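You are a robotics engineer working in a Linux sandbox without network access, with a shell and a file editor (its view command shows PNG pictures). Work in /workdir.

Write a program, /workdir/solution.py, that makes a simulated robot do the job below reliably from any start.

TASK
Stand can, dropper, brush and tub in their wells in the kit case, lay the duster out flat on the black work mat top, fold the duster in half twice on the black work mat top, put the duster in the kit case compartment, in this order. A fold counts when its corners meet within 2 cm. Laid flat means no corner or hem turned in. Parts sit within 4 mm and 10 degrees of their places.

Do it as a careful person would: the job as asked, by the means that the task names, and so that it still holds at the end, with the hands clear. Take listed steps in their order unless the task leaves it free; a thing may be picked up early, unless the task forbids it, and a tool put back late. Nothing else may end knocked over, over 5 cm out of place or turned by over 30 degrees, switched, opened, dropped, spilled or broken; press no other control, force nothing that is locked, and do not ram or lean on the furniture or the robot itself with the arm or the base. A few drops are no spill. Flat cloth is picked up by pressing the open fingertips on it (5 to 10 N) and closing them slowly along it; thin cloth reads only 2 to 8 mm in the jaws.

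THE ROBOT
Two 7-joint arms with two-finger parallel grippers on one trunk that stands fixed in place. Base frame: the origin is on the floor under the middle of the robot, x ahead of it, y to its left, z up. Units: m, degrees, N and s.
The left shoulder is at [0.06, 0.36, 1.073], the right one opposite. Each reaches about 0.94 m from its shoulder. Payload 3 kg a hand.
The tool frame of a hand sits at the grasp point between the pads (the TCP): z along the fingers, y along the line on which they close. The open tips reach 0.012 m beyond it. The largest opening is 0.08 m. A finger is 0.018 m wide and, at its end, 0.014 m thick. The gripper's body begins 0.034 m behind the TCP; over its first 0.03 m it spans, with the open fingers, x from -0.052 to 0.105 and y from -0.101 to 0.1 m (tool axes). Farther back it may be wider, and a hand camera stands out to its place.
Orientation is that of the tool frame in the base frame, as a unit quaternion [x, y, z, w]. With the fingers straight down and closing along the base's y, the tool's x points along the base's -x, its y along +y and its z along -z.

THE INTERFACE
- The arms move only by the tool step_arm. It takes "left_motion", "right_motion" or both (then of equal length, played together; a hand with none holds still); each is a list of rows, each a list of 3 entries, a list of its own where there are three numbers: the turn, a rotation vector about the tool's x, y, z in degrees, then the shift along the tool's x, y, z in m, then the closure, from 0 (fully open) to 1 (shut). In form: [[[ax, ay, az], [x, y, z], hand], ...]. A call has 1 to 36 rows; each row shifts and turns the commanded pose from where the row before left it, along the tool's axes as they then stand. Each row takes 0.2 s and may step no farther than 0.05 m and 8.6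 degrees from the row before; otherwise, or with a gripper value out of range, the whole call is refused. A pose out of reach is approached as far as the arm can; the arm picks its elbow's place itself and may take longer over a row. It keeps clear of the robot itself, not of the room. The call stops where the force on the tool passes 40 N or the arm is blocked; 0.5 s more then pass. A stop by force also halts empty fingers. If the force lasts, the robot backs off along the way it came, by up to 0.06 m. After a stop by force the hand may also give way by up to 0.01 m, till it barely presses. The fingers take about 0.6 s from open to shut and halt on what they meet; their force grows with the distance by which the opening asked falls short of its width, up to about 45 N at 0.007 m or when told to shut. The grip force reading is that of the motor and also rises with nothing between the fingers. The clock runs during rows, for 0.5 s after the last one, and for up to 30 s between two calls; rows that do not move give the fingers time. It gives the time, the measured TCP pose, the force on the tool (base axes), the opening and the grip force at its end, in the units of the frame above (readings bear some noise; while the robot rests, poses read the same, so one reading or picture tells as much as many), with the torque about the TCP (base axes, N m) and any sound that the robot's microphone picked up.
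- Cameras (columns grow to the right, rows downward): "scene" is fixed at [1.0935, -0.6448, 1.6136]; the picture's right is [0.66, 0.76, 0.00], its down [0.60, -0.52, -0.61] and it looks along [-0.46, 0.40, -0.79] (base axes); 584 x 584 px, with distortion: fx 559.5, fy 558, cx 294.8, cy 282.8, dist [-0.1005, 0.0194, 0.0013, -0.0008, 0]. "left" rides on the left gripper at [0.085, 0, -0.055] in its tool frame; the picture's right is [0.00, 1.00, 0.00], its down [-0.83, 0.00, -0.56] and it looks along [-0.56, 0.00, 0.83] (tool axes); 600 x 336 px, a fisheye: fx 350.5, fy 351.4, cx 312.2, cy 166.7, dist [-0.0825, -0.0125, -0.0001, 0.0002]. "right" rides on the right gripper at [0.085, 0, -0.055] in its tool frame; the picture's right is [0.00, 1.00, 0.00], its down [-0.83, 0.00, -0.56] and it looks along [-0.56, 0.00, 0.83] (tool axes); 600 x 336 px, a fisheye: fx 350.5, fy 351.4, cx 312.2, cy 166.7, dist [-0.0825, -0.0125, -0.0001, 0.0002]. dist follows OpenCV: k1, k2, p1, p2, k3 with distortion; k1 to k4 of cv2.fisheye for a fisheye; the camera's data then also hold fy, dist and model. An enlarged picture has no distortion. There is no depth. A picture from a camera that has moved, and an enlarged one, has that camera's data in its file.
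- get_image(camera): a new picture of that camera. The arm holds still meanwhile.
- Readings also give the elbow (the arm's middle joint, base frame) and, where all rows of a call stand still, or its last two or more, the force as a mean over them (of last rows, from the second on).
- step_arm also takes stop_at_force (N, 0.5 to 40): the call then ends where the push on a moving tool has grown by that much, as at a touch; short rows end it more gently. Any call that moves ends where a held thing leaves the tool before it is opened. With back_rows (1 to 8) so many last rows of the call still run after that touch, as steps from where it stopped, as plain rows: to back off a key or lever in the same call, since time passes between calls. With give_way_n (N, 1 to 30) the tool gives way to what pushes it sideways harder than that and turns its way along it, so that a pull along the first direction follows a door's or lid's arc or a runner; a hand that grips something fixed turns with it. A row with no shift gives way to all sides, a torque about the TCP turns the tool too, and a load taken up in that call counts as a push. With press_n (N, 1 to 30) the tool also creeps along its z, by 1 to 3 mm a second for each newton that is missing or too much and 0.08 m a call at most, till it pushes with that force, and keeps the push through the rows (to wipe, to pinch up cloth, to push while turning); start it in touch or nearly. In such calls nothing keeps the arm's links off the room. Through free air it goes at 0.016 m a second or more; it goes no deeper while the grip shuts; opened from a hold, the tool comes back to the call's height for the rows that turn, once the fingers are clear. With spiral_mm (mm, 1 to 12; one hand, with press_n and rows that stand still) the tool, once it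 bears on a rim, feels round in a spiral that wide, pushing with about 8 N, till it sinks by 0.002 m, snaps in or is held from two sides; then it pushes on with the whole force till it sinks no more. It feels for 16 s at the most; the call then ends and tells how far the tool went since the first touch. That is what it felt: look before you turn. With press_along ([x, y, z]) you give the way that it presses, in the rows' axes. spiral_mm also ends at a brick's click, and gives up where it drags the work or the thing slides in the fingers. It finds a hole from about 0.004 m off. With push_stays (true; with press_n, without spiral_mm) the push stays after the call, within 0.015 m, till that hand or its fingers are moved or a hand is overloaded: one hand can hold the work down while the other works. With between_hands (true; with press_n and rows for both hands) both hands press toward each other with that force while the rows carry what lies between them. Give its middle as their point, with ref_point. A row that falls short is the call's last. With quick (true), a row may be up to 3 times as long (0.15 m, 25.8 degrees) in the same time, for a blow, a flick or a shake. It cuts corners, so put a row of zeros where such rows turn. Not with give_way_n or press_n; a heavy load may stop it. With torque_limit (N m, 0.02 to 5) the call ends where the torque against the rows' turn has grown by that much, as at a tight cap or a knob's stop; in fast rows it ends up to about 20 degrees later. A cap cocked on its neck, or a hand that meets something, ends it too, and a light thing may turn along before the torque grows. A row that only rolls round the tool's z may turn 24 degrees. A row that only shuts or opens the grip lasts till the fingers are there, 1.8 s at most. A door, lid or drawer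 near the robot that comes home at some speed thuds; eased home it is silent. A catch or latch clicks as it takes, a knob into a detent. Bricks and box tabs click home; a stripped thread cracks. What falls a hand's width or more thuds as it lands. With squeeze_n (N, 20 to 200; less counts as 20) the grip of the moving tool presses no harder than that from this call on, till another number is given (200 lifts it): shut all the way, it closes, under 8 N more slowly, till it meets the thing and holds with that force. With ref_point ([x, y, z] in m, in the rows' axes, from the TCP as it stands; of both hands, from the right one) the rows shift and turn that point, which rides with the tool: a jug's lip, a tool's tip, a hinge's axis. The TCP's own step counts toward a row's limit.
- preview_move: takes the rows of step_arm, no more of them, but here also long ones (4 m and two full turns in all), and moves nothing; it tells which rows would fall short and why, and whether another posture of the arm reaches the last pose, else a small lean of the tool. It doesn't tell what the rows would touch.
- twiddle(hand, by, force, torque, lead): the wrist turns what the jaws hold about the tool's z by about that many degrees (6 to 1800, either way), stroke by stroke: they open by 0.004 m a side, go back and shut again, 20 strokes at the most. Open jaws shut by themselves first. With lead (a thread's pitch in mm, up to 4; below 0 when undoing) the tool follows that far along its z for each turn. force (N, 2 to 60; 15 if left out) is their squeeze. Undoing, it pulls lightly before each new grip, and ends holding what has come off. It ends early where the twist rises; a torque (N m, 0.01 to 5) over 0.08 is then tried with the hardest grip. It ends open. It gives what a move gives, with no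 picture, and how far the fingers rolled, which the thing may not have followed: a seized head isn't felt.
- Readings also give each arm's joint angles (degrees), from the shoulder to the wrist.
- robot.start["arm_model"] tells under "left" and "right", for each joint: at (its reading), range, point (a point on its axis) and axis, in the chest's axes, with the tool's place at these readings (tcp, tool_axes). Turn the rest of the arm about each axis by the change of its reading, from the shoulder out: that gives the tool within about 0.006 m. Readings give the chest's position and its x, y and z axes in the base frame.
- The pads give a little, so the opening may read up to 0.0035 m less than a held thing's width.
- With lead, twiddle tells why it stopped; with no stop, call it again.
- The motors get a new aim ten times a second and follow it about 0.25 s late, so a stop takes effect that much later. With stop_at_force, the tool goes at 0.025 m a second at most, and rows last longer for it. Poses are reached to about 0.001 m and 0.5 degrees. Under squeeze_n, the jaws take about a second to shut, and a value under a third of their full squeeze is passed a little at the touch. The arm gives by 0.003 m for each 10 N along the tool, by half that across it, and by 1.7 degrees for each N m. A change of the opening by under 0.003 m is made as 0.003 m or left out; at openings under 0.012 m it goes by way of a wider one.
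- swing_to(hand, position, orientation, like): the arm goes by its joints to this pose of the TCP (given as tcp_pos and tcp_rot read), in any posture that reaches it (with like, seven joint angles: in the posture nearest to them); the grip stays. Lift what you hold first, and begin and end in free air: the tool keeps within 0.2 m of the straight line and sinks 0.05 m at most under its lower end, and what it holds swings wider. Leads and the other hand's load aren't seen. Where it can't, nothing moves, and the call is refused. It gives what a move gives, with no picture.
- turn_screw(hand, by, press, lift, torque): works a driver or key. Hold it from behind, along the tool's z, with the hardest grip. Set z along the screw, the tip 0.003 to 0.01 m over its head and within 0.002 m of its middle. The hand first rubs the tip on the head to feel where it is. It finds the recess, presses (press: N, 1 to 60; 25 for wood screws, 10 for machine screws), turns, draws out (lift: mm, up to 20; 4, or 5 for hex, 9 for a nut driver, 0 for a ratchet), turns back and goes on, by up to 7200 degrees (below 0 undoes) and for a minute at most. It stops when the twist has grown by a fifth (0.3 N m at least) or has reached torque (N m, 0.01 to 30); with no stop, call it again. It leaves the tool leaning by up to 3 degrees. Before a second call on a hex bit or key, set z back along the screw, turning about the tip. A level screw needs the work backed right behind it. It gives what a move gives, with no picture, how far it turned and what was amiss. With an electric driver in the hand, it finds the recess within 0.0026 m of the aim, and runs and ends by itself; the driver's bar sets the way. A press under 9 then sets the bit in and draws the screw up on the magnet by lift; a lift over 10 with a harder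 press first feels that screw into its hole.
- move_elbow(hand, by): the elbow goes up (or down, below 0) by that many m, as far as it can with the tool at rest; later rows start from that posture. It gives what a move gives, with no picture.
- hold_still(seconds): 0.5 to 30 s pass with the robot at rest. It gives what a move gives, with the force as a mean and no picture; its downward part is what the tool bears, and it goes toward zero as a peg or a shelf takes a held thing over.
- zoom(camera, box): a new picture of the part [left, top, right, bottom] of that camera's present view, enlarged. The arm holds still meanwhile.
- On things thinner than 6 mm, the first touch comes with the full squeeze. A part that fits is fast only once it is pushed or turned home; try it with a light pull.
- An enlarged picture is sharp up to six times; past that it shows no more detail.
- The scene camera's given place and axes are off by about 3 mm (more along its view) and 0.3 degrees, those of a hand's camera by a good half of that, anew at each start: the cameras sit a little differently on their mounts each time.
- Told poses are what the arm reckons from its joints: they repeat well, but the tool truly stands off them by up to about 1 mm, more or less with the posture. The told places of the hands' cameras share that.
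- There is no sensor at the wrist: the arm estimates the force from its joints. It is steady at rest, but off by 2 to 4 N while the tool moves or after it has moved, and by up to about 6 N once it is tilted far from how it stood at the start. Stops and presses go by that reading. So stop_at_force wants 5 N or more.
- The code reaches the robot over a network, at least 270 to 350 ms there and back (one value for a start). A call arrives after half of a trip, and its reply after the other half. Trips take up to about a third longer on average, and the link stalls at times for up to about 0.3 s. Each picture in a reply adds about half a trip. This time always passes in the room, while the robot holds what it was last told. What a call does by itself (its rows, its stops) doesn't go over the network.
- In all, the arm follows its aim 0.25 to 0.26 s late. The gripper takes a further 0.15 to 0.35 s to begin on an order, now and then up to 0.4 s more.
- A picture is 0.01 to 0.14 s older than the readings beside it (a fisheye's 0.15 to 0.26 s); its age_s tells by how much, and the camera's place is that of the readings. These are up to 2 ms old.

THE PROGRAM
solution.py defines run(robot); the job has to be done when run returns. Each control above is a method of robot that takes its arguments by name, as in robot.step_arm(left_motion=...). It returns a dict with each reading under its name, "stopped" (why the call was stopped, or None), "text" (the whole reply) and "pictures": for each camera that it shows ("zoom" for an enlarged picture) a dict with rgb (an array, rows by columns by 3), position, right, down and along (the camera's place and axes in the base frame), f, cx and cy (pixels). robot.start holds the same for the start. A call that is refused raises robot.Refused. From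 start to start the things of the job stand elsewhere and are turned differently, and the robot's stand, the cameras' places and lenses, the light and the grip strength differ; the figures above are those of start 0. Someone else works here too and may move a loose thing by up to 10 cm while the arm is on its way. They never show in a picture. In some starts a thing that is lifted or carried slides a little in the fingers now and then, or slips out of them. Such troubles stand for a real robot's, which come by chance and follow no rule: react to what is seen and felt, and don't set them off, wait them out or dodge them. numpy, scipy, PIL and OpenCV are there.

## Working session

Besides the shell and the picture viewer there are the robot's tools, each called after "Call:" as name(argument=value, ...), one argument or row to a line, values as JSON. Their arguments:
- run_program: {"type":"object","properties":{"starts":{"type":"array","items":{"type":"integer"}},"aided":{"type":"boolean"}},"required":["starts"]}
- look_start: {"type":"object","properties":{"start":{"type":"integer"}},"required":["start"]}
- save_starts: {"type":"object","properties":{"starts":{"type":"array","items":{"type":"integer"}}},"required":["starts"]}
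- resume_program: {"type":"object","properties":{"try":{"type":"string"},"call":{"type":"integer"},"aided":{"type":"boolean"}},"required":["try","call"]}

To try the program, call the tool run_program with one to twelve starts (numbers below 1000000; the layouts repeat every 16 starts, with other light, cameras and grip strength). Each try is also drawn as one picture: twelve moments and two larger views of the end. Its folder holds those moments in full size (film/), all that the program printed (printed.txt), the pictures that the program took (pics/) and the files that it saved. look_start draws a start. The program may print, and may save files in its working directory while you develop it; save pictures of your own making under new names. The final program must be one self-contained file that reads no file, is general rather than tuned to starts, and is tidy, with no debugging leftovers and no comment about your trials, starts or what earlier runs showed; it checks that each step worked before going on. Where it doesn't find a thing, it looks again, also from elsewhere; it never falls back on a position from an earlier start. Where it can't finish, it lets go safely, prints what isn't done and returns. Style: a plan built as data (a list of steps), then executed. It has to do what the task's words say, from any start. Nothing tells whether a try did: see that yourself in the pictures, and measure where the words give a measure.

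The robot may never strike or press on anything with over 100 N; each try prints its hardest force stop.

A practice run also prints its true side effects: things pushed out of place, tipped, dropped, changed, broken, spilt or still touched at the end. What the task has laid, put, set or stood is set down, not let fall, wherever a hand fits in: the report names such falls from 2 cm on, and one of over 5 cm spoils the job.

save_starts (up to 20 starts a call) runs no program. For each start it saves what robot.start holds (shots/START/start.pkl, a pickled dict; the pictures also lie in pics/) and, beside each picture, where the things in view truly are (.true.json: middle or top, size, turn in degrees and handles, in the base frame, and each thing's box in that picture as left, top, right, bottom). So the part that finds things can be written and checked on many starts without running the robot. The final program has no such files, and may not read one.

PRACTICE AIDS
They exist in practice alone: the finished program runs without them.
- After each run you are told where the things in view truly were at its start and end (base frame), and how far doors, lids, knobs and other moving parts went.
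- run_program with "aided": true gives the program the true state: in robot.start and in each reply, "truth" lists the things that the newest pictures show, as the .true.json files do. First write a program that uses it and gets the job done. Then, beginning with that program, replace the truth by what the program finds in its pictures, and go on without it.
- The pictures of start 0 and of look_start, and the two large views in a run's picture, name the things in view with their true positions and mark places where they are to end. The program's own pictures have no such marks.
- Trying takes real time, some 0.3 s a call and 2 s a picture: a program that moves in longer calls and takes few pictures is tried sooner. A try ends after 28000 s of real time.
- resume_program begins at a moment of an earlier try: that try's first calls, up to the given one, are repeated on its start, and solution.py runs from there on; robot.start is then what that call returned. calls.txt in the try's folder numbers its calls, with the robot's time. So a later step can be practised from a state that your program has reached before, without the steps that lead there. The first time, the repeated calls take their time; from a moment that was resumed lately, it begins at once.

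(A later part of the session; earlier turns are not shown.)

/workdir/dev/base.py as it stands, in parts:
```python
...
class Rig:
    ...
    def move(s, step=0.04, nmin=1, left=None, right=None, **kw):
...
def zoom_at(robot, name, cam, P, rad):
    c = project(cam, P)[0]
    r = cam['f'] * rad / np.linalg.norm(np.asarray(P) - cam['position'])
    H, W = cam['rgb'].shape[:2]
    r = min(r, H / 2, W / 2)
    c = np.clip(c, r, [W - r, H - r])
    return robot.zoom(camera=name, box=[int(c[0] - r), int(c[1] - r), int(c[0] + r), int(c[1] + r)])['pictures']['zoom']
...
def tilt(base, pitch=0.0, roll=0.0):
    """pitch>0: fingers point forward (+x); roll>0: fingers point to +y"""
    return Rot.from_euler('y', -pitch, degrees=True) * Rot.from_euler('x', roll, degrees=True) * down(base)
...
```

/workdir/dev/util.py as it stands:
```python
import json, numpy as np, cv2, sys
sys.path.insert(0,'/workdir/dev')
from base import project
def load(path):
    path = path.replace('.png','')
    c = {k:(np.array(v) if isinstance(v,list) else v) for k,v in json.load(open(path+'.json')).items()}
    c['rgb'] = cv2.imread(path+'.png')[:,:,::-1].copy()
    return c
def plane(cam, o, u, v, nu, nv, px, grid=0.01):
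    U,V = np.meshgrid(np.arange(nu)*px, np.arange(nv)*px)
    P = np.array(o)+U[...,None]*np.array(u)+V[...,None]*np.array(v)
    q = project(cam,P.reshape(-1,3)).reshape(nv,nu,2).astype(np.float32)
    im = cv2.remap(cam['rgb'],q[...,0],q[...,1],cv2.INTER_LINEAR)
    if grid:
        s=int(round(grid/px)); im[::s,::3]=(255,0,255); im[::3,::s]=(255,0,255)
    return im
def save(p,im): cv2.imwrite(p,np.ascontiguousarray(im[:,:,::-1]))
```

View /tmp/b.png

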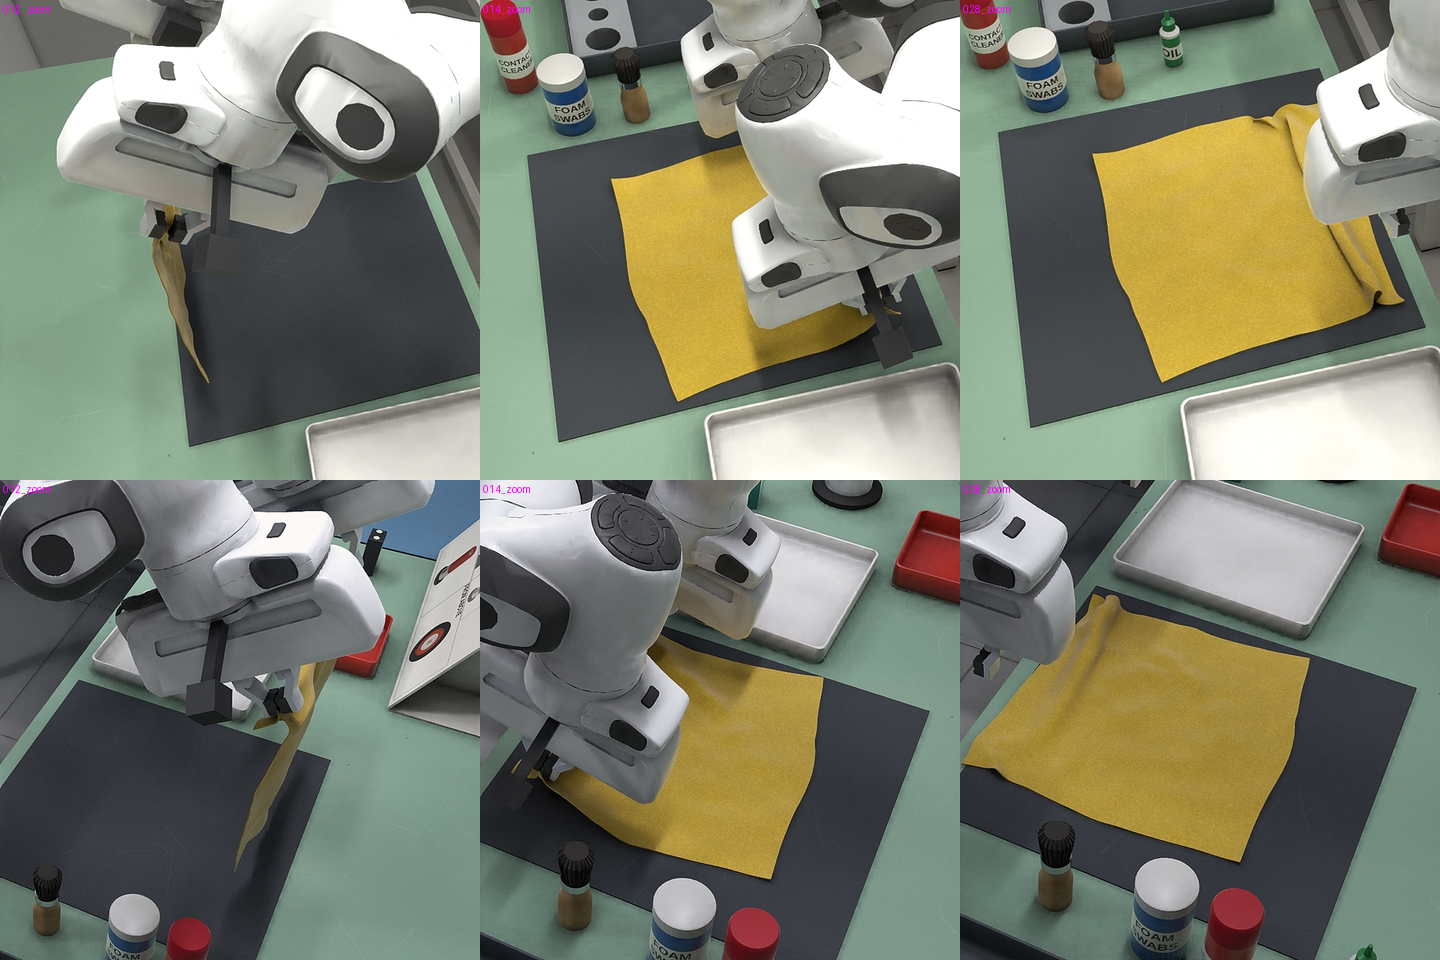

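View /tmp/a.png

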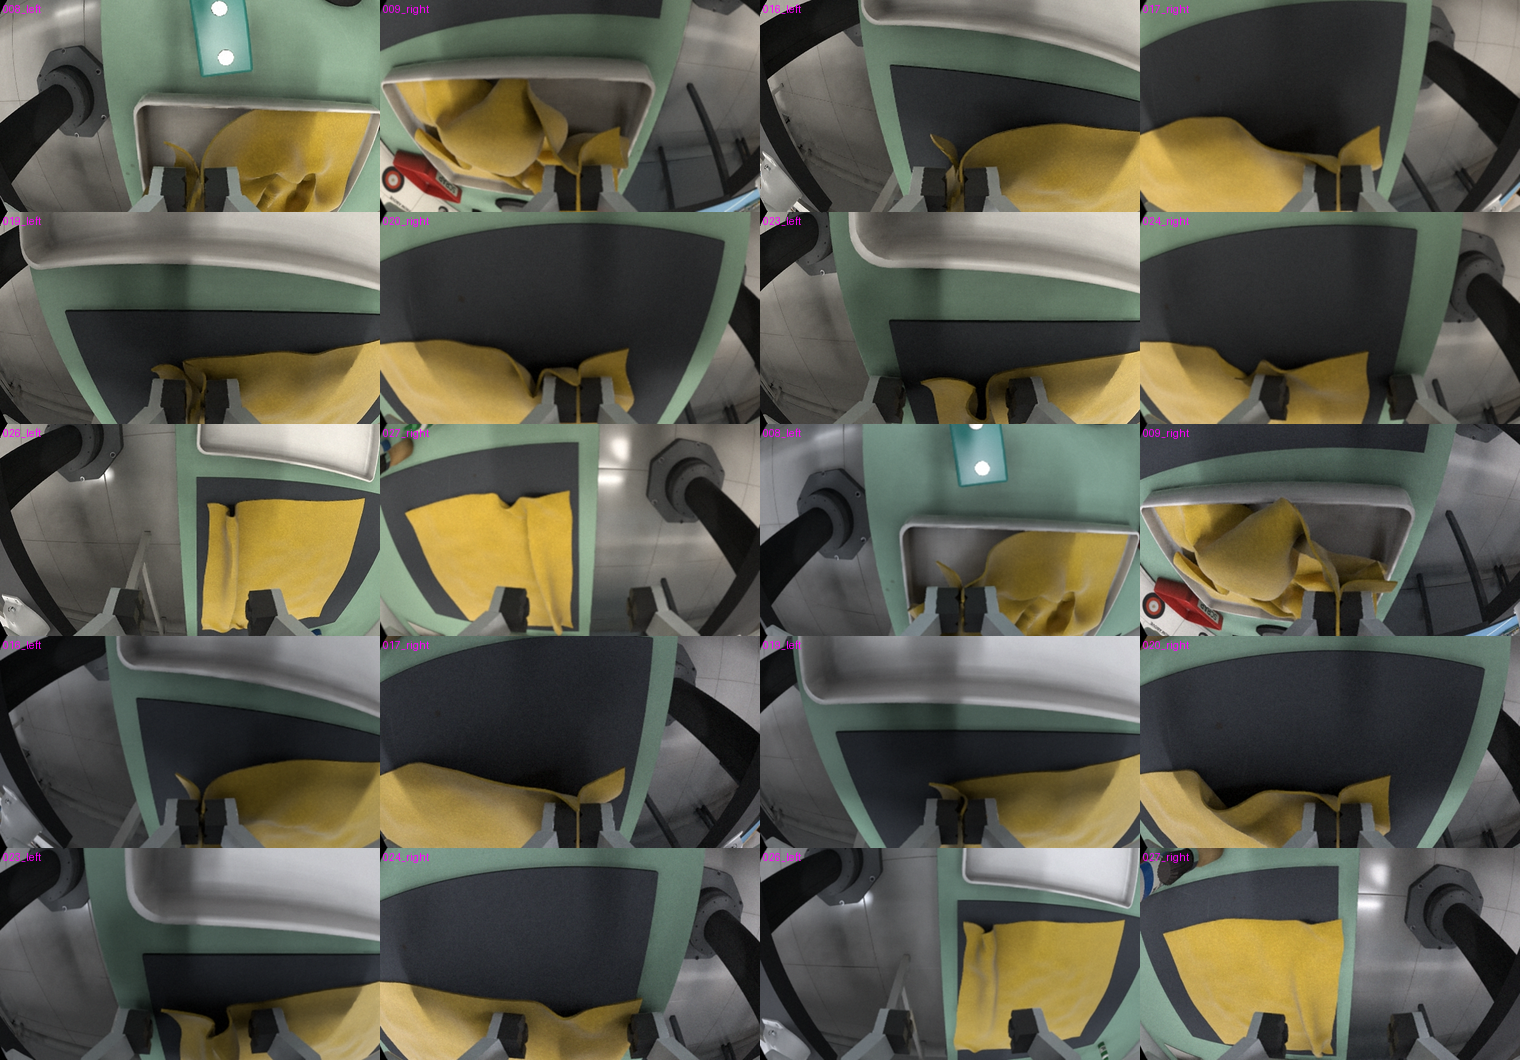

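```bash
cd /workdir; cat dev/base.py > solution.py; cat >> solution.py <<'EOF'
import pickle
def eye(T, R, d, a=28):
    a = np.radians(a)
    return np.array(T) - R.apply(np.array([0.085, 0, -0.055]) + d * np.array([-np.sin(a), 0, np.cos(a)]))
def run(robot):
    g = Rig(robot)
    T = {t['name']: t for t in robot.start['truth']}
    c = np.array(T['kit case compartment']['top']); W = c + [0.122, 0, 0.024]
    D = np.array(T['duster']['centre'])
    log = []
    def grab(tag, h, P=None, rad=None):
        r = robot.get_image(camera=h); cam = r['pictures'][h]
        e = dict(tag=tag, hand=h, pos=g.last[h+'_tcp_pos'], rot=g.last[h+'_tcp_rot'], q=g.last[h+'_joint angles'], cam=cam, truth=r['truth'])
        if P is not None: e['zoom'] = zoom_at(robot, h, cam, P, rad)
        for k in ('cam', 'zoom'):
            if k in e: e[k] = dict(e[k]); e[k]['png'] = cv2.imencode('.png', e[k].pop('rgb'))[1]
        log.append(e)
    R = tilt(90, 10)
    RL = tilt(0, -10)
    g.move(right=(eye([0.74, c[1]+0.14, 0.76], R, 0.45, 25), R), left=(eye(D, RL, 0.33, 24), RL))
    grab('survey', 'right'); grab('dish', 'left', D, 0.16)
    for yaw, pit, d in ((90, 20, 0.26), (0, 0, 0.30), (0, 15, 0.22), (-90, 20, 0.26)):
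        R = tilt(yaw, pit)
        g.move(right=(eye(W, R, d), R))
        grab('well', 'right', W, 0.11)
    R = tilt(0, 0)
    g.move(right=([0.6, -0.4, 1.0], R))
    for n in ['spray can','oil dropper','dusting brush','swab tub']:
        p = np.array(T[n]['centre']); R = tilt(0, 35 if p[0] > 0.86 else 15)
        q = np.array([p[0]-0.01, p[1], 0.90])
        g.move(right=(q, R))
        grab(n, 'right', p, 0.07)
    pickle.dump((T, log), open('data.pkl', 'wb'))
EOF
```

```text
(no output)
```

Call:
run_program(
  starts=[0,1,6,9,10,12,14,7],
  aided=true,
)

```text
start 0: the program ran to its end; ended at 34 s after 29 calls; force stops 0; side effects: none; picture: runs/007_start0/film.png
truly, at the start (base frame, m): spray can middle [0.677, -0.42, 0.794], turned 55.0 degrees; oil dropper middle [0.837, -0.4, 0.777], turned 15.0 degrees; dusting brush middle [0.759, -0.408, 0.785], turned 17.0 degrees; swab tub middle [0.906, -0.482, 0.779], turned 120.0 degrees; duster middle [0.677, 0.079, 0.756], its own corners [[0.595, 0.172, 0.746], [0.572, -0.01, 0.745], [0.782, -0.013, 0.745], [0.787, 0.168, 0.745]], 54% lying open; black work mat top top [0.73, -0.195, 0.742], turned -90.0 degrees; kit case compartment top [0.675, -0.567, 0.744], turned -90.0 degrees; rag dish middle [0.68, 0.079, 0.751], turned -91.0 degrees; new battery middle [0.62, 0.238, 0.771], turned -82.0 degrees; thick lens middle [0.718, 0.31, 0.85], turned -90.0 degrees; reflector cup middle [0.718, 0.31, 0.833], turned -90.0 degrees; lantern head middle [0.718, 0.31, 0.825], turned -90.0 degrees; lantern body middle [0.718, 0.31, 0.769], turned -90.0 degrees; scrap tray middle [0.862, 0.21, 0.755], turned -90.0 degrees
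truly, at the end (base frame, m): spray can middle [0.677, -0.42, 0.794], turned 55.0 degrees; oil dropper middle [0.837, -0.4, 0.777], turned 15.0 degrees; dusting brush middle [0.759, -0.408, 0.785], turned 17.0 degrees; swab tub middle [0.906, -0.482, 0.779], turned 120.0 degrees; duster middle [0.677, 0.079, 0.756], its own corners [[0.595, 0.172, 0.746], [0.572, -0.01, 0.745], [0.782, -0.013, 0.745], [0.787, 0.168, 0.745]], 54% lying open; black work mat top top [0.73, -0.195, 0.742], turned -90.0 degrees; kit case compartment top [0.675, -0.567, 0.744], turned -90.0 degrees; kit case middle [0.71, -0.567, 0.757], turned -90.0 degrees; rag dish middle [0.68, 0.079, 0.751], turned -91.0 degrees; thick lens middle [0.718, 0.31, 0.85], turned -90.0 degrees; new battery middle [0.62, 0.238, 0.771], turned -82.0 degrees; reflector cup middle [0.718, 0.31, 0.833], turned -90.0 degrees; lantern head middle [0.718, 0.31, 0.825], turned -90.0 degrees; lantern body middle [0.718, 0.31, 0.769], turned -90.0 degrees; scrap tray middle [0.862, 0.21, 0.755], turned -90.0 degrees

start 1: the program ran to its end; ended at 33 s after 29 calls; force stops 0; side effects: none; picture: runs/007_start1/film.png
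truly, at the start (base frame, m): spray can middle [0.773, -0.356, 0.794], turned -177.0 degrees; oil dropper middle [0.687, -0.364, 0.777], turned 154.0 degrees; dusting brush middle [0.614, -0.33, 0.786], turned 77.0 degrees; swab tub middle [0.942, -0.356, 0.779], turned -161.0 degrees; duster middle [0.738, 0.13, 0.756], its own corners [[0.653, 0.221, 0.746], [0.634, 0.039, 0.745], [0.844, 0.04, 0.745], [0.845, 0.221, 0.745]], 54% lying open; black work mat top top [0.78, -0.145, 0.742], turned -90.0 degrees; kit case compartment top [0.725, -0.517, 0.744], turned -90.0 degrees; rag dish middle [0.74, 0.13, 0.751], turned -90.0 degrees; new battery middle [0.67, 0.288, 0.771], turned -82.0 degrees; kit case middle [0.76, -0.517, 0.757], turned -90.0 degrees; thick lens middle [0.768, 0.36, 0.85], turned -90.0 degrees
truly, at the end (base frame, m): spray can middle [0.773, -0.356, 0.794], turned -177.0 degrees; oil dropper middle [0.687, -0.364, 0.777], turned 154.0 degrees; dusting brush middle [0.614, -0.33, 0.786], turned 77.0 degrees; swab tub middle [0.942, -0.356, 0.779], turned -161.0 degrees; duster middle [0.738, 0.13, 0.756], its own corners [[0.653, 0.221, 0.746], [0.634, 0.039, 0.745], [0.844, 0.04, 0.745], [0.845, 0.221, 0.745]], 54% lying open; black work mat top top [0.78, -0.145, 0.742], turned -90.0 degrees; kit case compartment top [0.725, -0.517, 0.744], turned -90.0 degrees; kit case middle [0.76, -0.517, 0.757], turned -90.0 degrees; rag dish middle [0.74, 0.13, 0.751], turned -90.0 degrees; thick lens middle [0.768, 0.36, 0.85], turned -90.0 degrees; new battery middle [0.67, 0.288, 0.771], turned -82.0 degrees; reflector cup middle [0.768, 0.36, 0.833], turned -90.0 degrees; lantern head middle [0.768, 0.36, 0.825], turned -90.0 degrees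; light puck middle [0.768, 0.36, 0.826], turned -90.0 degrees; lantern body middle [0.768, 0.36, 0.769], turned -90.0 degrees; scrap tray middle [0.912, 0.26, 0.755], turned -90.0 degrees

start 6: the program ran to its end; ended at 33 s after 29 calls; force stops 0; side effects: none; picture: runs/007_start6/film.png
truly, at the start (base frame, m): spray can middle [0.936, -0.42, 0.794], turned 52.0 degrees; oil dropper middle [0.616, -0.37, 0.777], turned -17.0 degrees; dusting brush middle [0.557, -0.382, 0.785], turned -79.0 degrees; swab tub middle [0.767, -0.352, 0.779], turned 163.0 degrees; duster middle [0.676, 0.137, 0.756], its own corners [[0.582, 0.217, 0.746], [0.584, 0.033, 0.745], [0.793, 0.06, 0.745], [0.772, 0.24, 0.745]], 54% lying open; black work mat top top [0.73, -0.145, 0.742], turned -90.0 degrees; kit case compartment top [0.675, -0.517, 0.744], turned -90.0 degrees; rag dish middle [0.679, 0.137, 0.751], turned -83.0 degrees; new battery middle [0.62, 0.288, 0.771], turned -82.0 degrees; thick lens middle [0.718, 0.36, 0.85], turned -90.0 degrees; lantern head middle [0.718, 0.36, 0.825], turned -90.0 degrees; kit case middle [0.71, -0.517, 0.757], turned -90.0 degrees
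truly, at the end (base frame, m): spray can middle [0.936, -0.42, 0.794], turned 52.0 degrees; oil dropper middle [0.616, -0.37, 0.777], turned -17.0 degrees; dusting brush middle [0.557, -0.382, 0.785], turned -79.0 degrees; swab tub middle [0.767, -0.352, 0.779], turned 163.0 degrees; duster middle [0.676, 0.137, 0.756], its own corners [[0.582, 0.217, 0.746], [0.584, 0.033, 0.745], [0.793, 0.06, 0.745], [0.772, 0.24, 0.745]], 54% lying open; black work mat top top [0.73, -0.145, 0.742], turned -90.0 degrees; kit case compartment top [0.675, -0.517, 0.744], turned -90.0 degrees; kit case middle [0.71, -0.517, 0.757], turned -90.0 degrees; rag dish middle [0.679, 0.137, 0.751], turned -83.0 degrees; thick lens middle [0.718, 0.36, 0.85], turned -90.0 degrees; new battery middle [0.62, 0.288, 0.771], turned -82.0 degrees; reflector cup middle [0.718, 0.36, 0.833], turned -90.0 degrees; lantern head middle [0.718, 0.36, 0.825], turned -90.0 degrees; lantern body middle [0.718, 0.36, 0.769], turned -90.0 degrees; scrap tray middle [0.862, 0.26, 0.755], turned -90.0 degrees; dead battery middle [0.85, 0.47, 0.771], turned -90.0 degrees

start 9: the program ran to its end; ended at 35 s after 29 calls; force stops 0; side effects: none; picture: runs/007_start9/film.png
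truly, at the start (base frame, m): spray can middle [0.809, -0.418, 0.794], turned -125.0 degrees; oil dropper middle [0.656, -0.413, 0.777], turned 51.0 degrees; dusting brush middle [0.703, -0.395, 0.785], turned -10.0 degrees; swab tub middle [0.919, -0.41, 0.779], turned 49.0 degrees; duster middle [0.673, 0.102, 0.756], its own corners [[0.594, 0.198, 0.746], [0.564, 0.017, 0.745], [0.774, 0.006, 0.745], [0.786, 0.187, 0.745]], 54% lying open; black work mat top top [0.73, -0.195, 0.742], turned -90.0 degrees; kit case compartment top [0.675, -0.567, 0.744], turned -90.0 degrees; new battery middle [0.62, 0.238, 0.771], turned -82.0 degrees; rag dish middle [0.676, 0.102, 0.751], turned -93.0 degrees; thick lens middle [0.718, 0.31, 0.85], turned -90.0 degrees; reflector cup middle [0.718, 0.31, 0.833], turned -90.0 degrees; lantern head middle [0.718, 0.31, 0.825], turned -90.0 degrees; sponge middle [0.2, -0.72, 0.776]; lantern body middle [0.718, 0.31, 0.769], turned -90.0 degrees
truly, at the end (base frame, m): spray can middle [0.809, -0.418, 0.794], turned -125.0 degrees; oil dropper middle [0.656, -0.413, 0.777], turned 51.0 degrees; dusting brush middle [0.703, -0.395, 0.785], turned -10.0 degrees; swab tub middle [0.919, -0.41, 0.779], turned 49.0 degrees; duster middle [0.673, 0.102, 0.756], its own corners [[0.594, 0.198, 0.746], [0.564, 0.017, 0.745], [0.774, 0.006, 0.745], [0.786, 0.187, 0.745]], 54% lying open; black work mat top top [0.73, -0.195, 0.742], turned -90.0 degrees; kit case compartment top [0.675, -0.567, 0.744], turned -90.0 degrees; rag dish middle [0.676, 0.102, 0.751], turned -93.0 degrees; thick lens middle [0.718, 0.31, 0.85], turned -90.0 degrees; kit case middle [0.71, -0.567, 0.757], turned -90.0 degrees; reflector cup middle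 [0.718, 0.31, 0.833], turned -90.0 degrees; new battery middle [0.62, 0.238, 0.771], turned -82.0 degrees; lantern head middle [0.718, 0.31, 0.825], turned -90.0 degrees; lantern body middle [0.718, 0.31, 0.769], turned -90.0 degrees; scrap tray middle [0.862, 0.21, 0.755], turned -90.0 degrees; dead battery middle [0.85, 0.42, 0.771], turned -90.0 degrees

start 10: the program ran to its end; ended at 36 s after 29 calls; force stops 0; side effects: none; picture: runs/007_start10/film.png
truly, at the start (base frame, m): spray can middle [0.74, -0.37, 0.794], turned -71.0 degrees; oil dropper middle [0.909, -0.355, 0.777], turned -5.0 degrees; dusting brush middle [0.658, -0.367, 0.785], turned 4.0 degrees; swab tub middle [0.585, -0.333, 0.78], turned -92.0 degrees; duster middle [0.673, 0.13, 0.756], its own corners [[0.594, 0.225, 0.746], [0.565, 0.044, 0.745], [0.775, 0.035, 0.745], [0.786, 0.216, 0.745]], 54% lying open; black work mat top top [0.73, -0.145, 0.742], turned -90.0 degrees; kit case compartment top [0.675, -0.517, 0.744], turned -90.0 degrees; thick lens middle [0.718, 0.36, 0.85], turned -90.0 degrees; rag dish middle [0.676, 0.13, 0.751], turned -93.0 degrees; reflector cup middle [0.718, 0.36, 0.833], turned -90.0 degrees; lantern head middle [0.718, 0.36, 0.825], turned -90.0 degrees; new battery middle [0.62, 0.288, 0.771], turned -82.0 degrees; lantern body middle [0.718, 0.36, 0.769], turned -90.0 degrees; scrap tray middle [0.862, 0.26, 0.755], turned -90.0 degrees
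truly, at the end (base frame, m): spray can middle [0.74, -0.37, 0.794], turned -71.0 degrees; oil dropper middle [0.909, -0.355, 0.777], turned -5.0 degrees; dusting brush middle [0.658, -0.367, 0.785], turned 4.0 degrees; swab tub middle [0.585, -0.333, 0.78], turned -92.0 degrees; duster middle [0.673, 0.13, 0.756], its own corners [[0.594, 0.225, 0.746], [0.565, 0.044, 0.745], [0.775, 0.035, 0.745], [0.786, 0.216, 0.745]], 54% lying open; black work mat top top [0.73, -0.145, 0.742], turned -90.0 degrees; kit case compartment top [0.675, -0.517, 0.744], turned -90.0 degrees; rag dish middle [0.676, 0.13, 0.751], turned -93.0 degrees; thick lens middle [0.718, 0.36, 0.85], turned -90.0 degrees; new battery middle [0.62, 0.288, 0.771], turned -82.0 degrees; kit case middle [0.71, -0.517, 0.757], turned -90.0 degrees; reflector cup middle [0.718, 0.36, 0.833], turned -90.0 degrees; lantern head middle [0.718, 0.36, 0.825], turned -90.0 degrees; lantern body middle [0.718, 0.36, 0.769], turned -90.0 degrees; scrap tray middle [0.862, 0.26, 0.755], turned -90.0 degrees

start 12: the program ran to its end; ended at 35 s after 29 calls; force stops 0; side effects: none; picture: runs/007_start12/film.png
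truly, at the start (base frame, m): spray can middle [0.794, -0.376, 0.794], turned -94.0 degrees; oil dropper middle [0.859, -0.375, 0.777], turned 65.0 degrees; dusting brush middle [0.942, -0.28, 0.785], turned 164.0 degrees; swab tub middle [0.664, -0.358, 0.779], turned -119.0 degrees; duster middle [0.677, 0.145, 0.756], its own corners [[0.593, 0.236, 0.746], [0.573, 0.054, 0.745], [0.783, 0.054, 0.745], [0.786, 0.235, 0.745]], 52% lying open; black work mat top top [0.73, -0.145, 0.742], turned -90.0 degrees; kit case compartment top [0.675, -0.517, 0.744], turned -90.0 degrees; rag dish middle [0.68, 0.144, 0.751], turned -90.0 degrees; new battery middle [0.62, 0.288, 0.771], turned -82.0 degrees; kit case middle [0.71, -0.517, 0.757], turned -90.0 degrees; thick lens middle [0.718, 0.36, 0.85], turned -90.0 degrees; reflector cup middle [0.718, 0.36, 0.833], turned -90.0 degrees; lantern head middle [0.718, 0.36, 0.825], turned -90.0 degrees; light puck middle [0.718, 0.36, 0.826], turned -90.0 degrees
truly, at the end (base frame, m): spray can middle [0.794, -0.376, 0.794], turned -94.0 degrees; oil dropper middle [0.859, -0.375, 0.777], turned 65.0 degrees; dusting brush middle [0.942, -0.28, 0.785], turned 164.0 degrees; swab tub middle [0.664, -0.358, 0.779], turned -119.0 degrees; duster middle [0.677, 0.145, 0.756], its own corners [[0.593, 0.236, 0.746], [0.573, 0.054, 0.745], [0.783, 0.054, 0.745], [0.786, 0.235, 0.745]], 52% lying open; black work mat top top [0.73, -0.145, 0.742], turned -90.0 degrees; kit case compartment top [0.675, -0.517, 0.744], turned -90.0 degrees; kit case middle [0.71, -0.517, 0.757], turned -90.0 degrees; rag dish middle [0.68, 0.144, 0.751], turned -90.0 degrees; thick lens middle [0.718, 0.36, 0.85], turned -90.0 degrees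; reflector cup middle [0.718, 0.36, 0.833], turned -90.0 degrees; new battery middle [0.62, 0.288, 0.771], turned -82.0 degrees; lantern head middle [0.718, 0.36, 0.825], turned -90.0 degrees; light puck middle [0.718, 0.36, 0.826], turned -90.0 degrees; lantern body middle [0.718, 0.36, 0.769], turned -90.0 degrees; scrap tray middle [0.862, 0.26, 0.755], turned -90.0 degrees

start 14: the program ran to its end; ended at 35 s after 29 calls; force stops 0; side effects: none; picture: runs/007_start14/film.png
truly, at the start (base frame, m): spray can middle [0.806, -0.336, 0.794], turned -51.0 degrees; oil dropper middle [0.632, -0.258, 0.779], turned -163.0 degrees; dusting brush middle [0.631, -0.375, 0.785], turned -118.0 degrees; swab tub middle [0.736, -0.351, 0.779], turned -96.0 degrees; duster middle [0.667, 0.153, 0.756], its own corners [[0.584, 0.246, 0.746], [0.562, 0.064, 0.745], [0.772, 0.061, 0.745], [0.777, 0.242, 0.745]], 53% lying open; black work mat top top [0.73, -0.145, 0.742], turned -90.0 degrees; kit case compartment top [0.675, -0.517, 0.744], turned -90.0 degrees; rag dish middle [0.669, 0.153, 0.751], turned -91.0 degrees; new battery middle [0.62, 0.288, 0.771], turned -82.0 degrees
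truly, at the end (base frame, m): spray can middle [0.806, -0.336, 0.794], turned -51.0 degrees; oil dropper middle [0.632, -0.258, 0.779], turned -163.0 degrees; dusting brush middle [0.631, -0.375, 0.785], turned -118.0 degrees; swab tub middle [0.736, -0.351, 0.779], turned -96.0 degrees; duster middle [0.667, 0.153, 0.756], its own corners [[0.584, 0.246, 0.746], [0.562, 0.064, 0.745], [0.772, 0.061, 0.745], [0.777, 0.242, 0.745]], 53% lying open; black work mat top top [0.73, -0.145, 0.742], turned -90.0 degrees; kit case compartment top [0.675, -0.517, 0.744], turned -90.0 degrees; kit case middle [0.71, -0.517, 0.757], turned -90.0 degrees; rag dish middle [0.669, 0.153, 0.751], turned -91.0 degrees; thick lens middle [0.718, 0.36, 0.85], turned -90.0 degrees; new battery middle [0.62, 0.288, 0.771], turned -82.0 degrees; reflector cup middle [0.718, 0.36, 0.833], turned -90.0 degrees; lantern head middle [0.718, 0.36, 0.825], turned -90.0 degrees; lantern body middle [0.718, 0.36, 0.769], turned -90.0 degrees; scrap tray middle [0.862, 0.26, 0.755], turned -90.0 degrees; dead battery middle [0.85, 0.47, 0.771], turned -90.0 degrees

start 7: the program ran to its end; ended at 37 s after 29 calls; force stops 0; side effects: none; picture: runs/007_start7/film.png
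truly, at the start (base frame, m): spray can middle [0.898, -0.437, 0.794], turned -59.0 degrees; oil dropper middle [0.555, -0.325, 0.777], turned 127.0 degrees; dusting brush middle [0.614, -0.372, 0.785], turned -38.0 degrees; swab tub middle [0.821, -0.338, 0.779], turned 123.0 degrees; duster middle [0.67, 0.126, 0.756], its own corners [[0.59, 0.221, 0.746], [0.562, 0.039, 0.745], [0.772, 0.032, 0.745], [0.782, 0.213, 0.745]], 54% lying open; black work mat top top [0.73, -0.145, 0.742], turned -90.0 degrees; kit case compartment top [0.675, -0.517, 0.744], turned -90.0 degrees; rag dish middle [0.672, 0.126, 0.751], turned -92.0 degrees; thick lens middle [0.718, 0.36, 0.85], turned -90.0 degrees; reflector cup middle [0.718, 0.36, 0.833], turned -90.0 degrees; lantern head middle [0.718, 0.36, 0.825], turned -90.0 degrees; new battery middle [0.62, 0.288, 0.771], turned -82.0 degrees; lantern body middle [0.718, 0.36, 0.769], turned -90.0 degrees; scrap tray middle [0.862, 0.26, 0.755], turned -90.0 degrees; kit case middle [0.71, -0.517, 0.757], turned -90.0 degrees
truly, at the end (base frame, m): spray can middle [0.898, -0.437, 0.794], turned -59.0 degrees; oil dropper middle [0.555, -0.325, 0.777], turned 127.0 degrees; dusting brush middle [0.614, -0.372, 0.785], turned -38.0 degrees; swab tub middle [0.821, -0.338, 0.779], turned 123.0 degrees; duster middle [0.67, 0.126, 0.756], its own corners [[0.59, 0.221, 0.746], [0.562, 0.039, 0.745], [0.772, 0.032, 0.745], [0.782, 0.213, 0.745]], 54% lying open; black work mat top top [0.73, -0.145, 0.742], turned -90.0 degrees; kit case compartment top [0.675, -0.517, 0.744], turned -90.0 degrees; kit case middle [0.71, -0.517, 0.757], turned -90.0 degrees; rag dish middle [0.672, 0.126, 0.751], turned -92.0 degrees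; thick lens middle [0.718, 0.36, 0.85], turned -90.0 degrees; new battery middle [0.62, 0.288, 0.771], turned -82.0 degrees; reflector cup middle [0.718, 0.36, 0.833], turned -90.0 degrees; lantern head middle [0.718, 0.36, 0.825], turned -90.0 degrees; lantern body middle [0.718, 0.36, 0.769], turned -90.0 degrees; scrap tray middle [0.862, 0.26, 0.755], turned -90.0 degrees
```

```bash
ls /workdir/runs/007_start0
```

```text
calls.txt
data.pkl
film
film.png
pics
printed.txt
solution.py
```

```bash
cd /workdir; cat >> dev/util.py <<'EOF'
import pickle
def data(run):
    T, log = pickle.load(open(f'/workdir/runs/{run}/data.pkl','rb'))
    for e in log:
        for k in ('cam','zoom'):
            if k in e: e[k]['rgb'] = cv2.imdecode(e[k].pop('png'), 1)
    return T, log
def tile(ims, cols, w):
    ims=[cv2.resize(i,(w,int(w*i.shape[0]/i.shape[1])),interpolation=cv2.INTER_AREA) for i in ims]
    rows=[]
    for k in range(0,len(ims),cols):
        r=ims[k:k+cols]; h=max(i.shape[0] for i in r); m=np.zeros((h,w*cols,3),np.uint8)
        for j,i in enumerate(r): m[:i.shape[0],j*w:(j+1)*w]=i
        rows.append(m)
    return np.vstack(rows)
EOF
cd dev; python3 -c "
from util import *
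ims=[]
for r in ('007_start1','007_start7'):
    T,log=data(r)
    ims+=[e.get('zoom',e['cam'])['rgb'] for e in log]
    for e in log: print(e['tag'],e['pos'],e['q'], e['zoom']['f'] if 'zoom' in e else '')
save('/tmp/a.png',tile(ims,5,300))
"
```

```text
survey [0.6788, -0.4818, 1.1075] [-5.2, 7.7, -6.7, 106.0, 3.5, 56.6, -103.8] 
dish [0.7326, 0.1298, 1.0077] [18.9, 40.1, -1.3, 67.1, 3.9, 82.2, 16.9] 493.2
well [0.7864, -0.5547, 0.9321] [-12.5, 36.2, -3.4, 93.2, 12.9, 32.0, -114.2] 580.9
well [0.7909, -0.5169, 0.9781] [4.1, 44.4, -24.7, 69.8, 18.5, 69.4, -20.6] 686.6
well [0.7932, -0.5176, 0.8983] [4.2, 42.1, -20.1, 89.5, 26.1, 37.6, -28.3] 493.2
well [0.7885, -0.4793, 0.932] [21.0, 40.1, -35.6, 95.6, 42.3, 36.1, 54.7] 576.4
spray can [0.7631, -0.3558, 0.9006] [22.1, 35.1, -23.6, 102.5, 24.0, 32.0, -15.0] 610.7
oil dropper [0.6767, -0.3642, 0.8982] [25.4, 22.7, -24.6, 123.5, 23.0, 21.7, -16.7] 662.9
dusting brush [0.6042, -0.3294, 0.9008] [34.4, 12.7, -29.1, 138.3, 15.3, 16.1, -7.3] 639.8
swab tub [0.9319, -0.3568, 0.9003] [11.4, 61.7, -17.1, 61.9, 26.1, 24.4, -12.4] 557.7
survey [0.6788, -0.4828, 1.1077] [-7.9, 7.8, -4.0, 105.7, 3.0, 57.0, -103.5] 
dish [0.664, 0.1264, 1.0079] [14.5, 26.2, 7.0, 90.1, 0.3, 73.1, 20.8] 493.4
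well [0.7379, -0.5538, 0.9331] [-15.3, 28.6, -1.0, 105.9, 13.4, 26.9, -117.0] 576.1
well [0.7408, -0.517, 0.9768] [6.2, 33.6, -24.1, 87.9, 14.9, 61.5, -20.9] 683.4
well [0.7428, -0.5176, 0.8978] [3.4, 33.9, -17.9, 103.0, 24.6, 31.8, -30.5] 493.4
well [0.7381, -0.4793, 0.9311] [22.6, 31.6, -34.7, 108.3, 39.9, 30.1, 53.3] 576.4
spray can [0.8869, -0.4371, 0.8996] [5.7, 52.0, -13.1, 78.4, 32.4, 17.9, -27.4] 519.3
oil dropper [0.5449, -0.3262, 0.8971] [41.7, 5.0, -35.9, 150.2, 7.9, 10.3, -1.1] 659.9
dusting brush [0.6046, -0.3714, 0.9007] [31.3, 13.1, -30.3, 137.7, 20.6, 17.5, -16.6] 642.6
swab tub [0.8112, -0.3379, 0.9005] [22.2, 43.2, -24.6, 89.0, 24.9, 37.9, -12.4] 662.6
```

View /tmp/a.png

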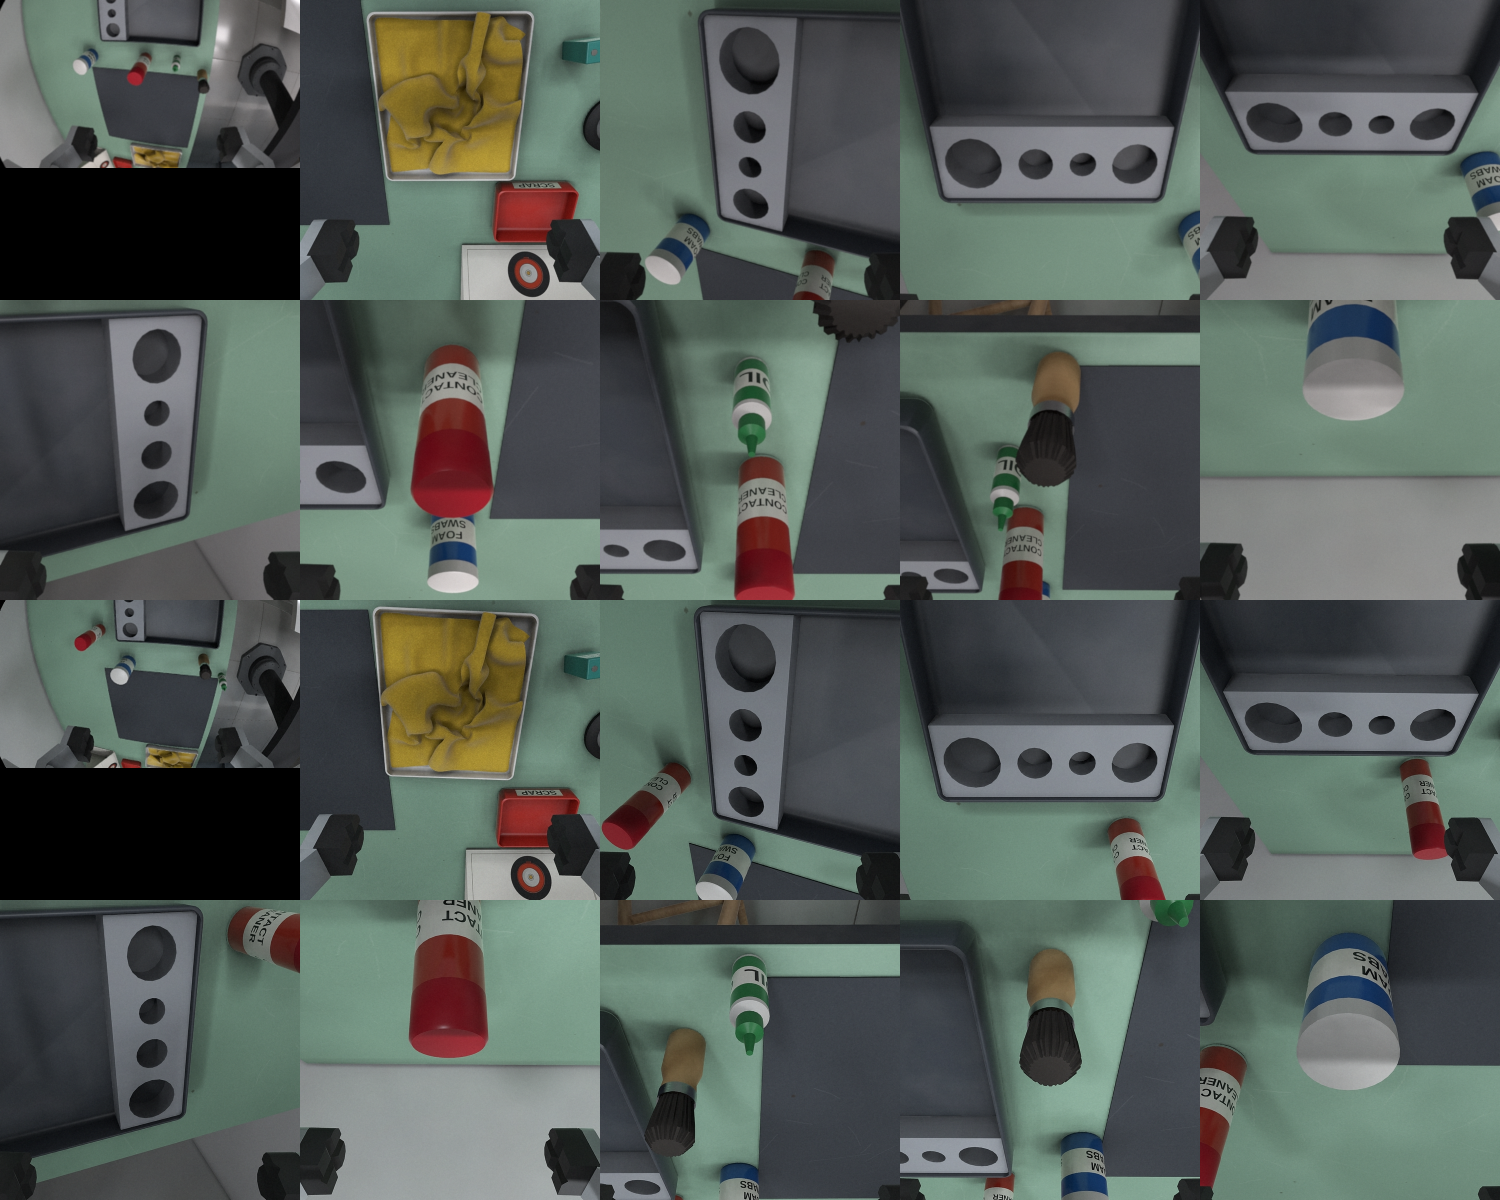

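```bash
mkdir -p /workdir/src; cd /workdir; cat > src/10_view.py <<'EOF'
# ---------------------------------------------------------------- pictures

class View:
    """A picture with its camera. `mount` corrects the camera's seat: a turn, then a shift, in its own axes."""

    def __init__(self, picture, mount=None):
        self.picture = picture
        self.rgb = picture["rgb"].astype(np.float32)
        self.focal = np.array([picture["f"], picture.get("fy", picture["f"])], float)
        self.middle = np.array([picture["cx"], picture["cy"]], float)
        self.dist = picture.get("dist")
        self.fisheye = picture.get("model") == "fisheye"
        self.seat(mount)

    def seat(self, mount):
        told = np.array([self.picture[k] for k in ("right", "down", "along")], float).T
        self.axes, self.origin = told, np.array(self.picture["position"], float)
        if mount is not None:
            self.axes = told @ Rotation.from_rotvec(mount[:3]).as_matrix()
            self.origin = self.origin + told @ mount[3:]

    def project(self, points):
        """Pixels of points (..., 3); far outside the picture for what the lens cannot see."""
        local = (np.asarray(points, float) - self.origin) @ self.axes
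        flat = local[..., :2] / np.maximum(local[..., 2:], 1e-6)
        r2 = (flat ** 2).sum(-1, keepdims=True)
        k = self.dist
        if k is not None and self.fisheye:
            r = np.sqrt(r2) + 1e-12
            t = np.arctan(r)
            flat = flat * t * np.polyval([k[3], k[2], k[1], k[0], 1], t * t) / r
        elif k is not None:
            tangential = np.array([k[3], k[2]])
            flat = flat * (np.polyval([k[4], k[1], k[0], 1], r2) + 2 * (flat @ tangential)[..., None]) + r2 * tangential
        return np.where(r2 < (6.0 if self.fisheye else 2.0), self.middle + self.focal * flat, -1e4)

    def shows(self, points, border=1):
        pixels = self.project(points)
        return ((pixels >= border) & (pixels <= np.array(self.rgb.shape[1::-1]) - 1 - border)).all(-1)

    def sample(self, points, image=None):
        """The picture (or a map of its size) at points; zero outside."""
        image = self.rgb if image is None else image
        pixels = self.project(points).astype(np.float32)
        listed = pixels.reshape(-1, 2)
        padded = np.resize(listed, (-(-len(listed) // 512), 512, 2))
        values = cv2.remap(image, padded, None, cv2.INTER_LINEAR)
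        return values.reshape(-1, *image.shape[2:])[:len(listed)].reshape(pixels.shape[:-1] + image.shape[2:])


def grid(low, high, step, z):
    """Points of a level plane; the first index runs along x, the second along y."""
    x, y = np.meshgrid(*(np.arange(a, b, step) for a, b in zip(low, high)), indexing="ij")
    return np.stack([x, y, np.full_like(x, z)], -1)


def heading(degrees):
    return np.array([np.cos(np.radians(degrees)), np.sin(np.radians(degrees)), 0.0])


def unit(v):
    return v / max(np.linalg.norm(v), 1e-12)


def ramp(x, low, high):
    return np.clip((x - low) / (high - low), 0.0, 1.0)
EOF
cd dev; cat > t_wells.py <<'EOF'
from util import *
from scipy.spatial.transform import Rotation
from scipy.optimize import least_squares
exec(open('../src/10_view.py').read())
OFF=np.array([0.069,0.025,-0.016,-0.069]); RAD=np.array([0.0193,0.0114,0.0149,0.0244])
def edges(v,c,r,span):
    a=np.linspace(0,2*np.pi,72,endpoint=False); d=np.stack([np.cos(a),np.sin(a),0*a],-1)
    s=np.arange(-span,span,0.0001)
    P=c+d[:,None]*(r+s)[None,:,None]
    g=np.log(v.sample(P).mean(-1)+10)
    g=v.sample(P).mean(-1)
    from scipy.ndimage import gaussian_filter1d
    dg=gaussian_filter1d(g,4,axis=1,order=1,mode='nearest')
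    k=dg.argmax(1); ok=v.shows(P).all(1)&(k>3)&(k<len(s)-4)
    p=P[np.arange(len(a)),k][ok]
    return (p-v.origin)@v.axes
for run in sorted(__import__('os').listdir('../runs')):
    if not run.startswith('007'): continue
    T,log=data(run); c=np.array(T['kit case compartment']['top'])
    V=[View(e['zoom']) for e in log if e['tag']=='well']
    x=np.r_[np.zeros(6),np.c_[np.full(4,c[0]+0.122),c[1]+OFF].ravel(),RAD,0.768]
    def res(x,prior=True):
        out=[]
        for v,Es in zip(V,E):
            v.seat(x[:6])
            for j,e in enumerate(Es):
                d=e@v.axes.T; p=v.origin+d*((x[18]-v.origin[2])/d[:,2:])
                out.append((np.linalg.norm(p[:,:2]-x[6+2*j:8+2*j],axis=1)-x[14+j])/0.0005)
        if prior: out+= [x[:3]/0.003*3, x[3:6]/0.002*3]
        return np.concatenate(out)
    for span in (0.005,0.003,0.0015):
        for v in V: v.seat(x[:6])
        E=[[edges(v,np.r_[x[6+2*j:8+2*j],x[18]],x[14+j],span) for j in range(4)] for v in V]
        x=least_squares(res,x,loss='soft_l1',x_scale=0.001).x
    W=x[6:14].reshape(4,2)-c[:2]
    print(run,'rot',np.degrees(x[:3]).round(2),'t',(x[3:6]*1e3).round(1),'z',x[18].round(4),'rms',(res(x,False).std()*0.5).round(2))
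    print('   x',(W[:,0]*1e3).round(2),'y',(W[:,1]*1e3).round(2),'r',(x[14:18]*1e3).round(2))
EOF
python3 t_wells.py
```

```text
007_start0 rot [-0.07  0.45 -0.07] t [-0.2  0.  -0.7] z 0.7687 rms 0.12
   x [123.   123.16 123.23 123.35] y [ 71.44  26.78 -13.91 -67.47] r [19.25 11.36 14.82 24.15]
007_start1 rot [ 0.01 -0.2  -0.  ] t [-0.4  0.2 -0.1] z 0.7693 rms 0.1
   x [125.11 125.11 125.04 124.95] y [ 71.61  26.66 -14.33 -68.32] r [19.29 11.33 14.84 24.27]
007_start10 rot [ 0.12  0.14 -0.01] t [ 0.2  0.6 -0.2] z 0.7694 rms 0.11
   x [124.48 124.45 124.37 124.28] y [ 71.14  26.22 -14.73 -68.66] r [19.34 11.39 14.89 24.31]
007_start12 rot [ 0.25 -0.03 -0.04] t [1.7 0.7 0.1] z 0.7697 rms 0.1
   x [123.93 124.11 124.21 124.36] y [ 72.15  27.15 -13.87 -67.9 ] r [19.41 11.45 14.95 24.38]
007_start14 rot [ 0.18 -0.04 -0.  ] t [-0.2  0.2  2. ] z 0.7683 rms 0.11
   x [124.63 124.55 124.41 124.24] y [ 71.33  26.28 -14.79 -68.91] r [19.39 11.43 14.93 24.39]
007_start6 rot [0.   0.16 0.01] t [1.2 0.7 0.6] z 0.7693 rms 0.11
   x [123.49 123.69 123.82 124.01] y [ 72.62  27.62 -13.4  -67.43] r [19.44 11.5  14.99 24.41]
007_start7 rot [-0.06 -0.16 -0.09] t [2.1 0.4 0.7] z 0.7695 rms 0.13
   x [124.75 124.61 124.46 124.27] y [ 73.14  27.95 -13.22 -67.41] r [19.54 11.56 15.06 24.5 ]
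007_start9 rot [-0.02  0.16  0.15] t [-0.3  1.6 -1.8] z 0.7699 rms 0.12
   x [122.78 122.79 122.73 122.67] y [ 70.75  26.   -14.81 -68.56] r [19.23 11.32 14.8  24.18]
```

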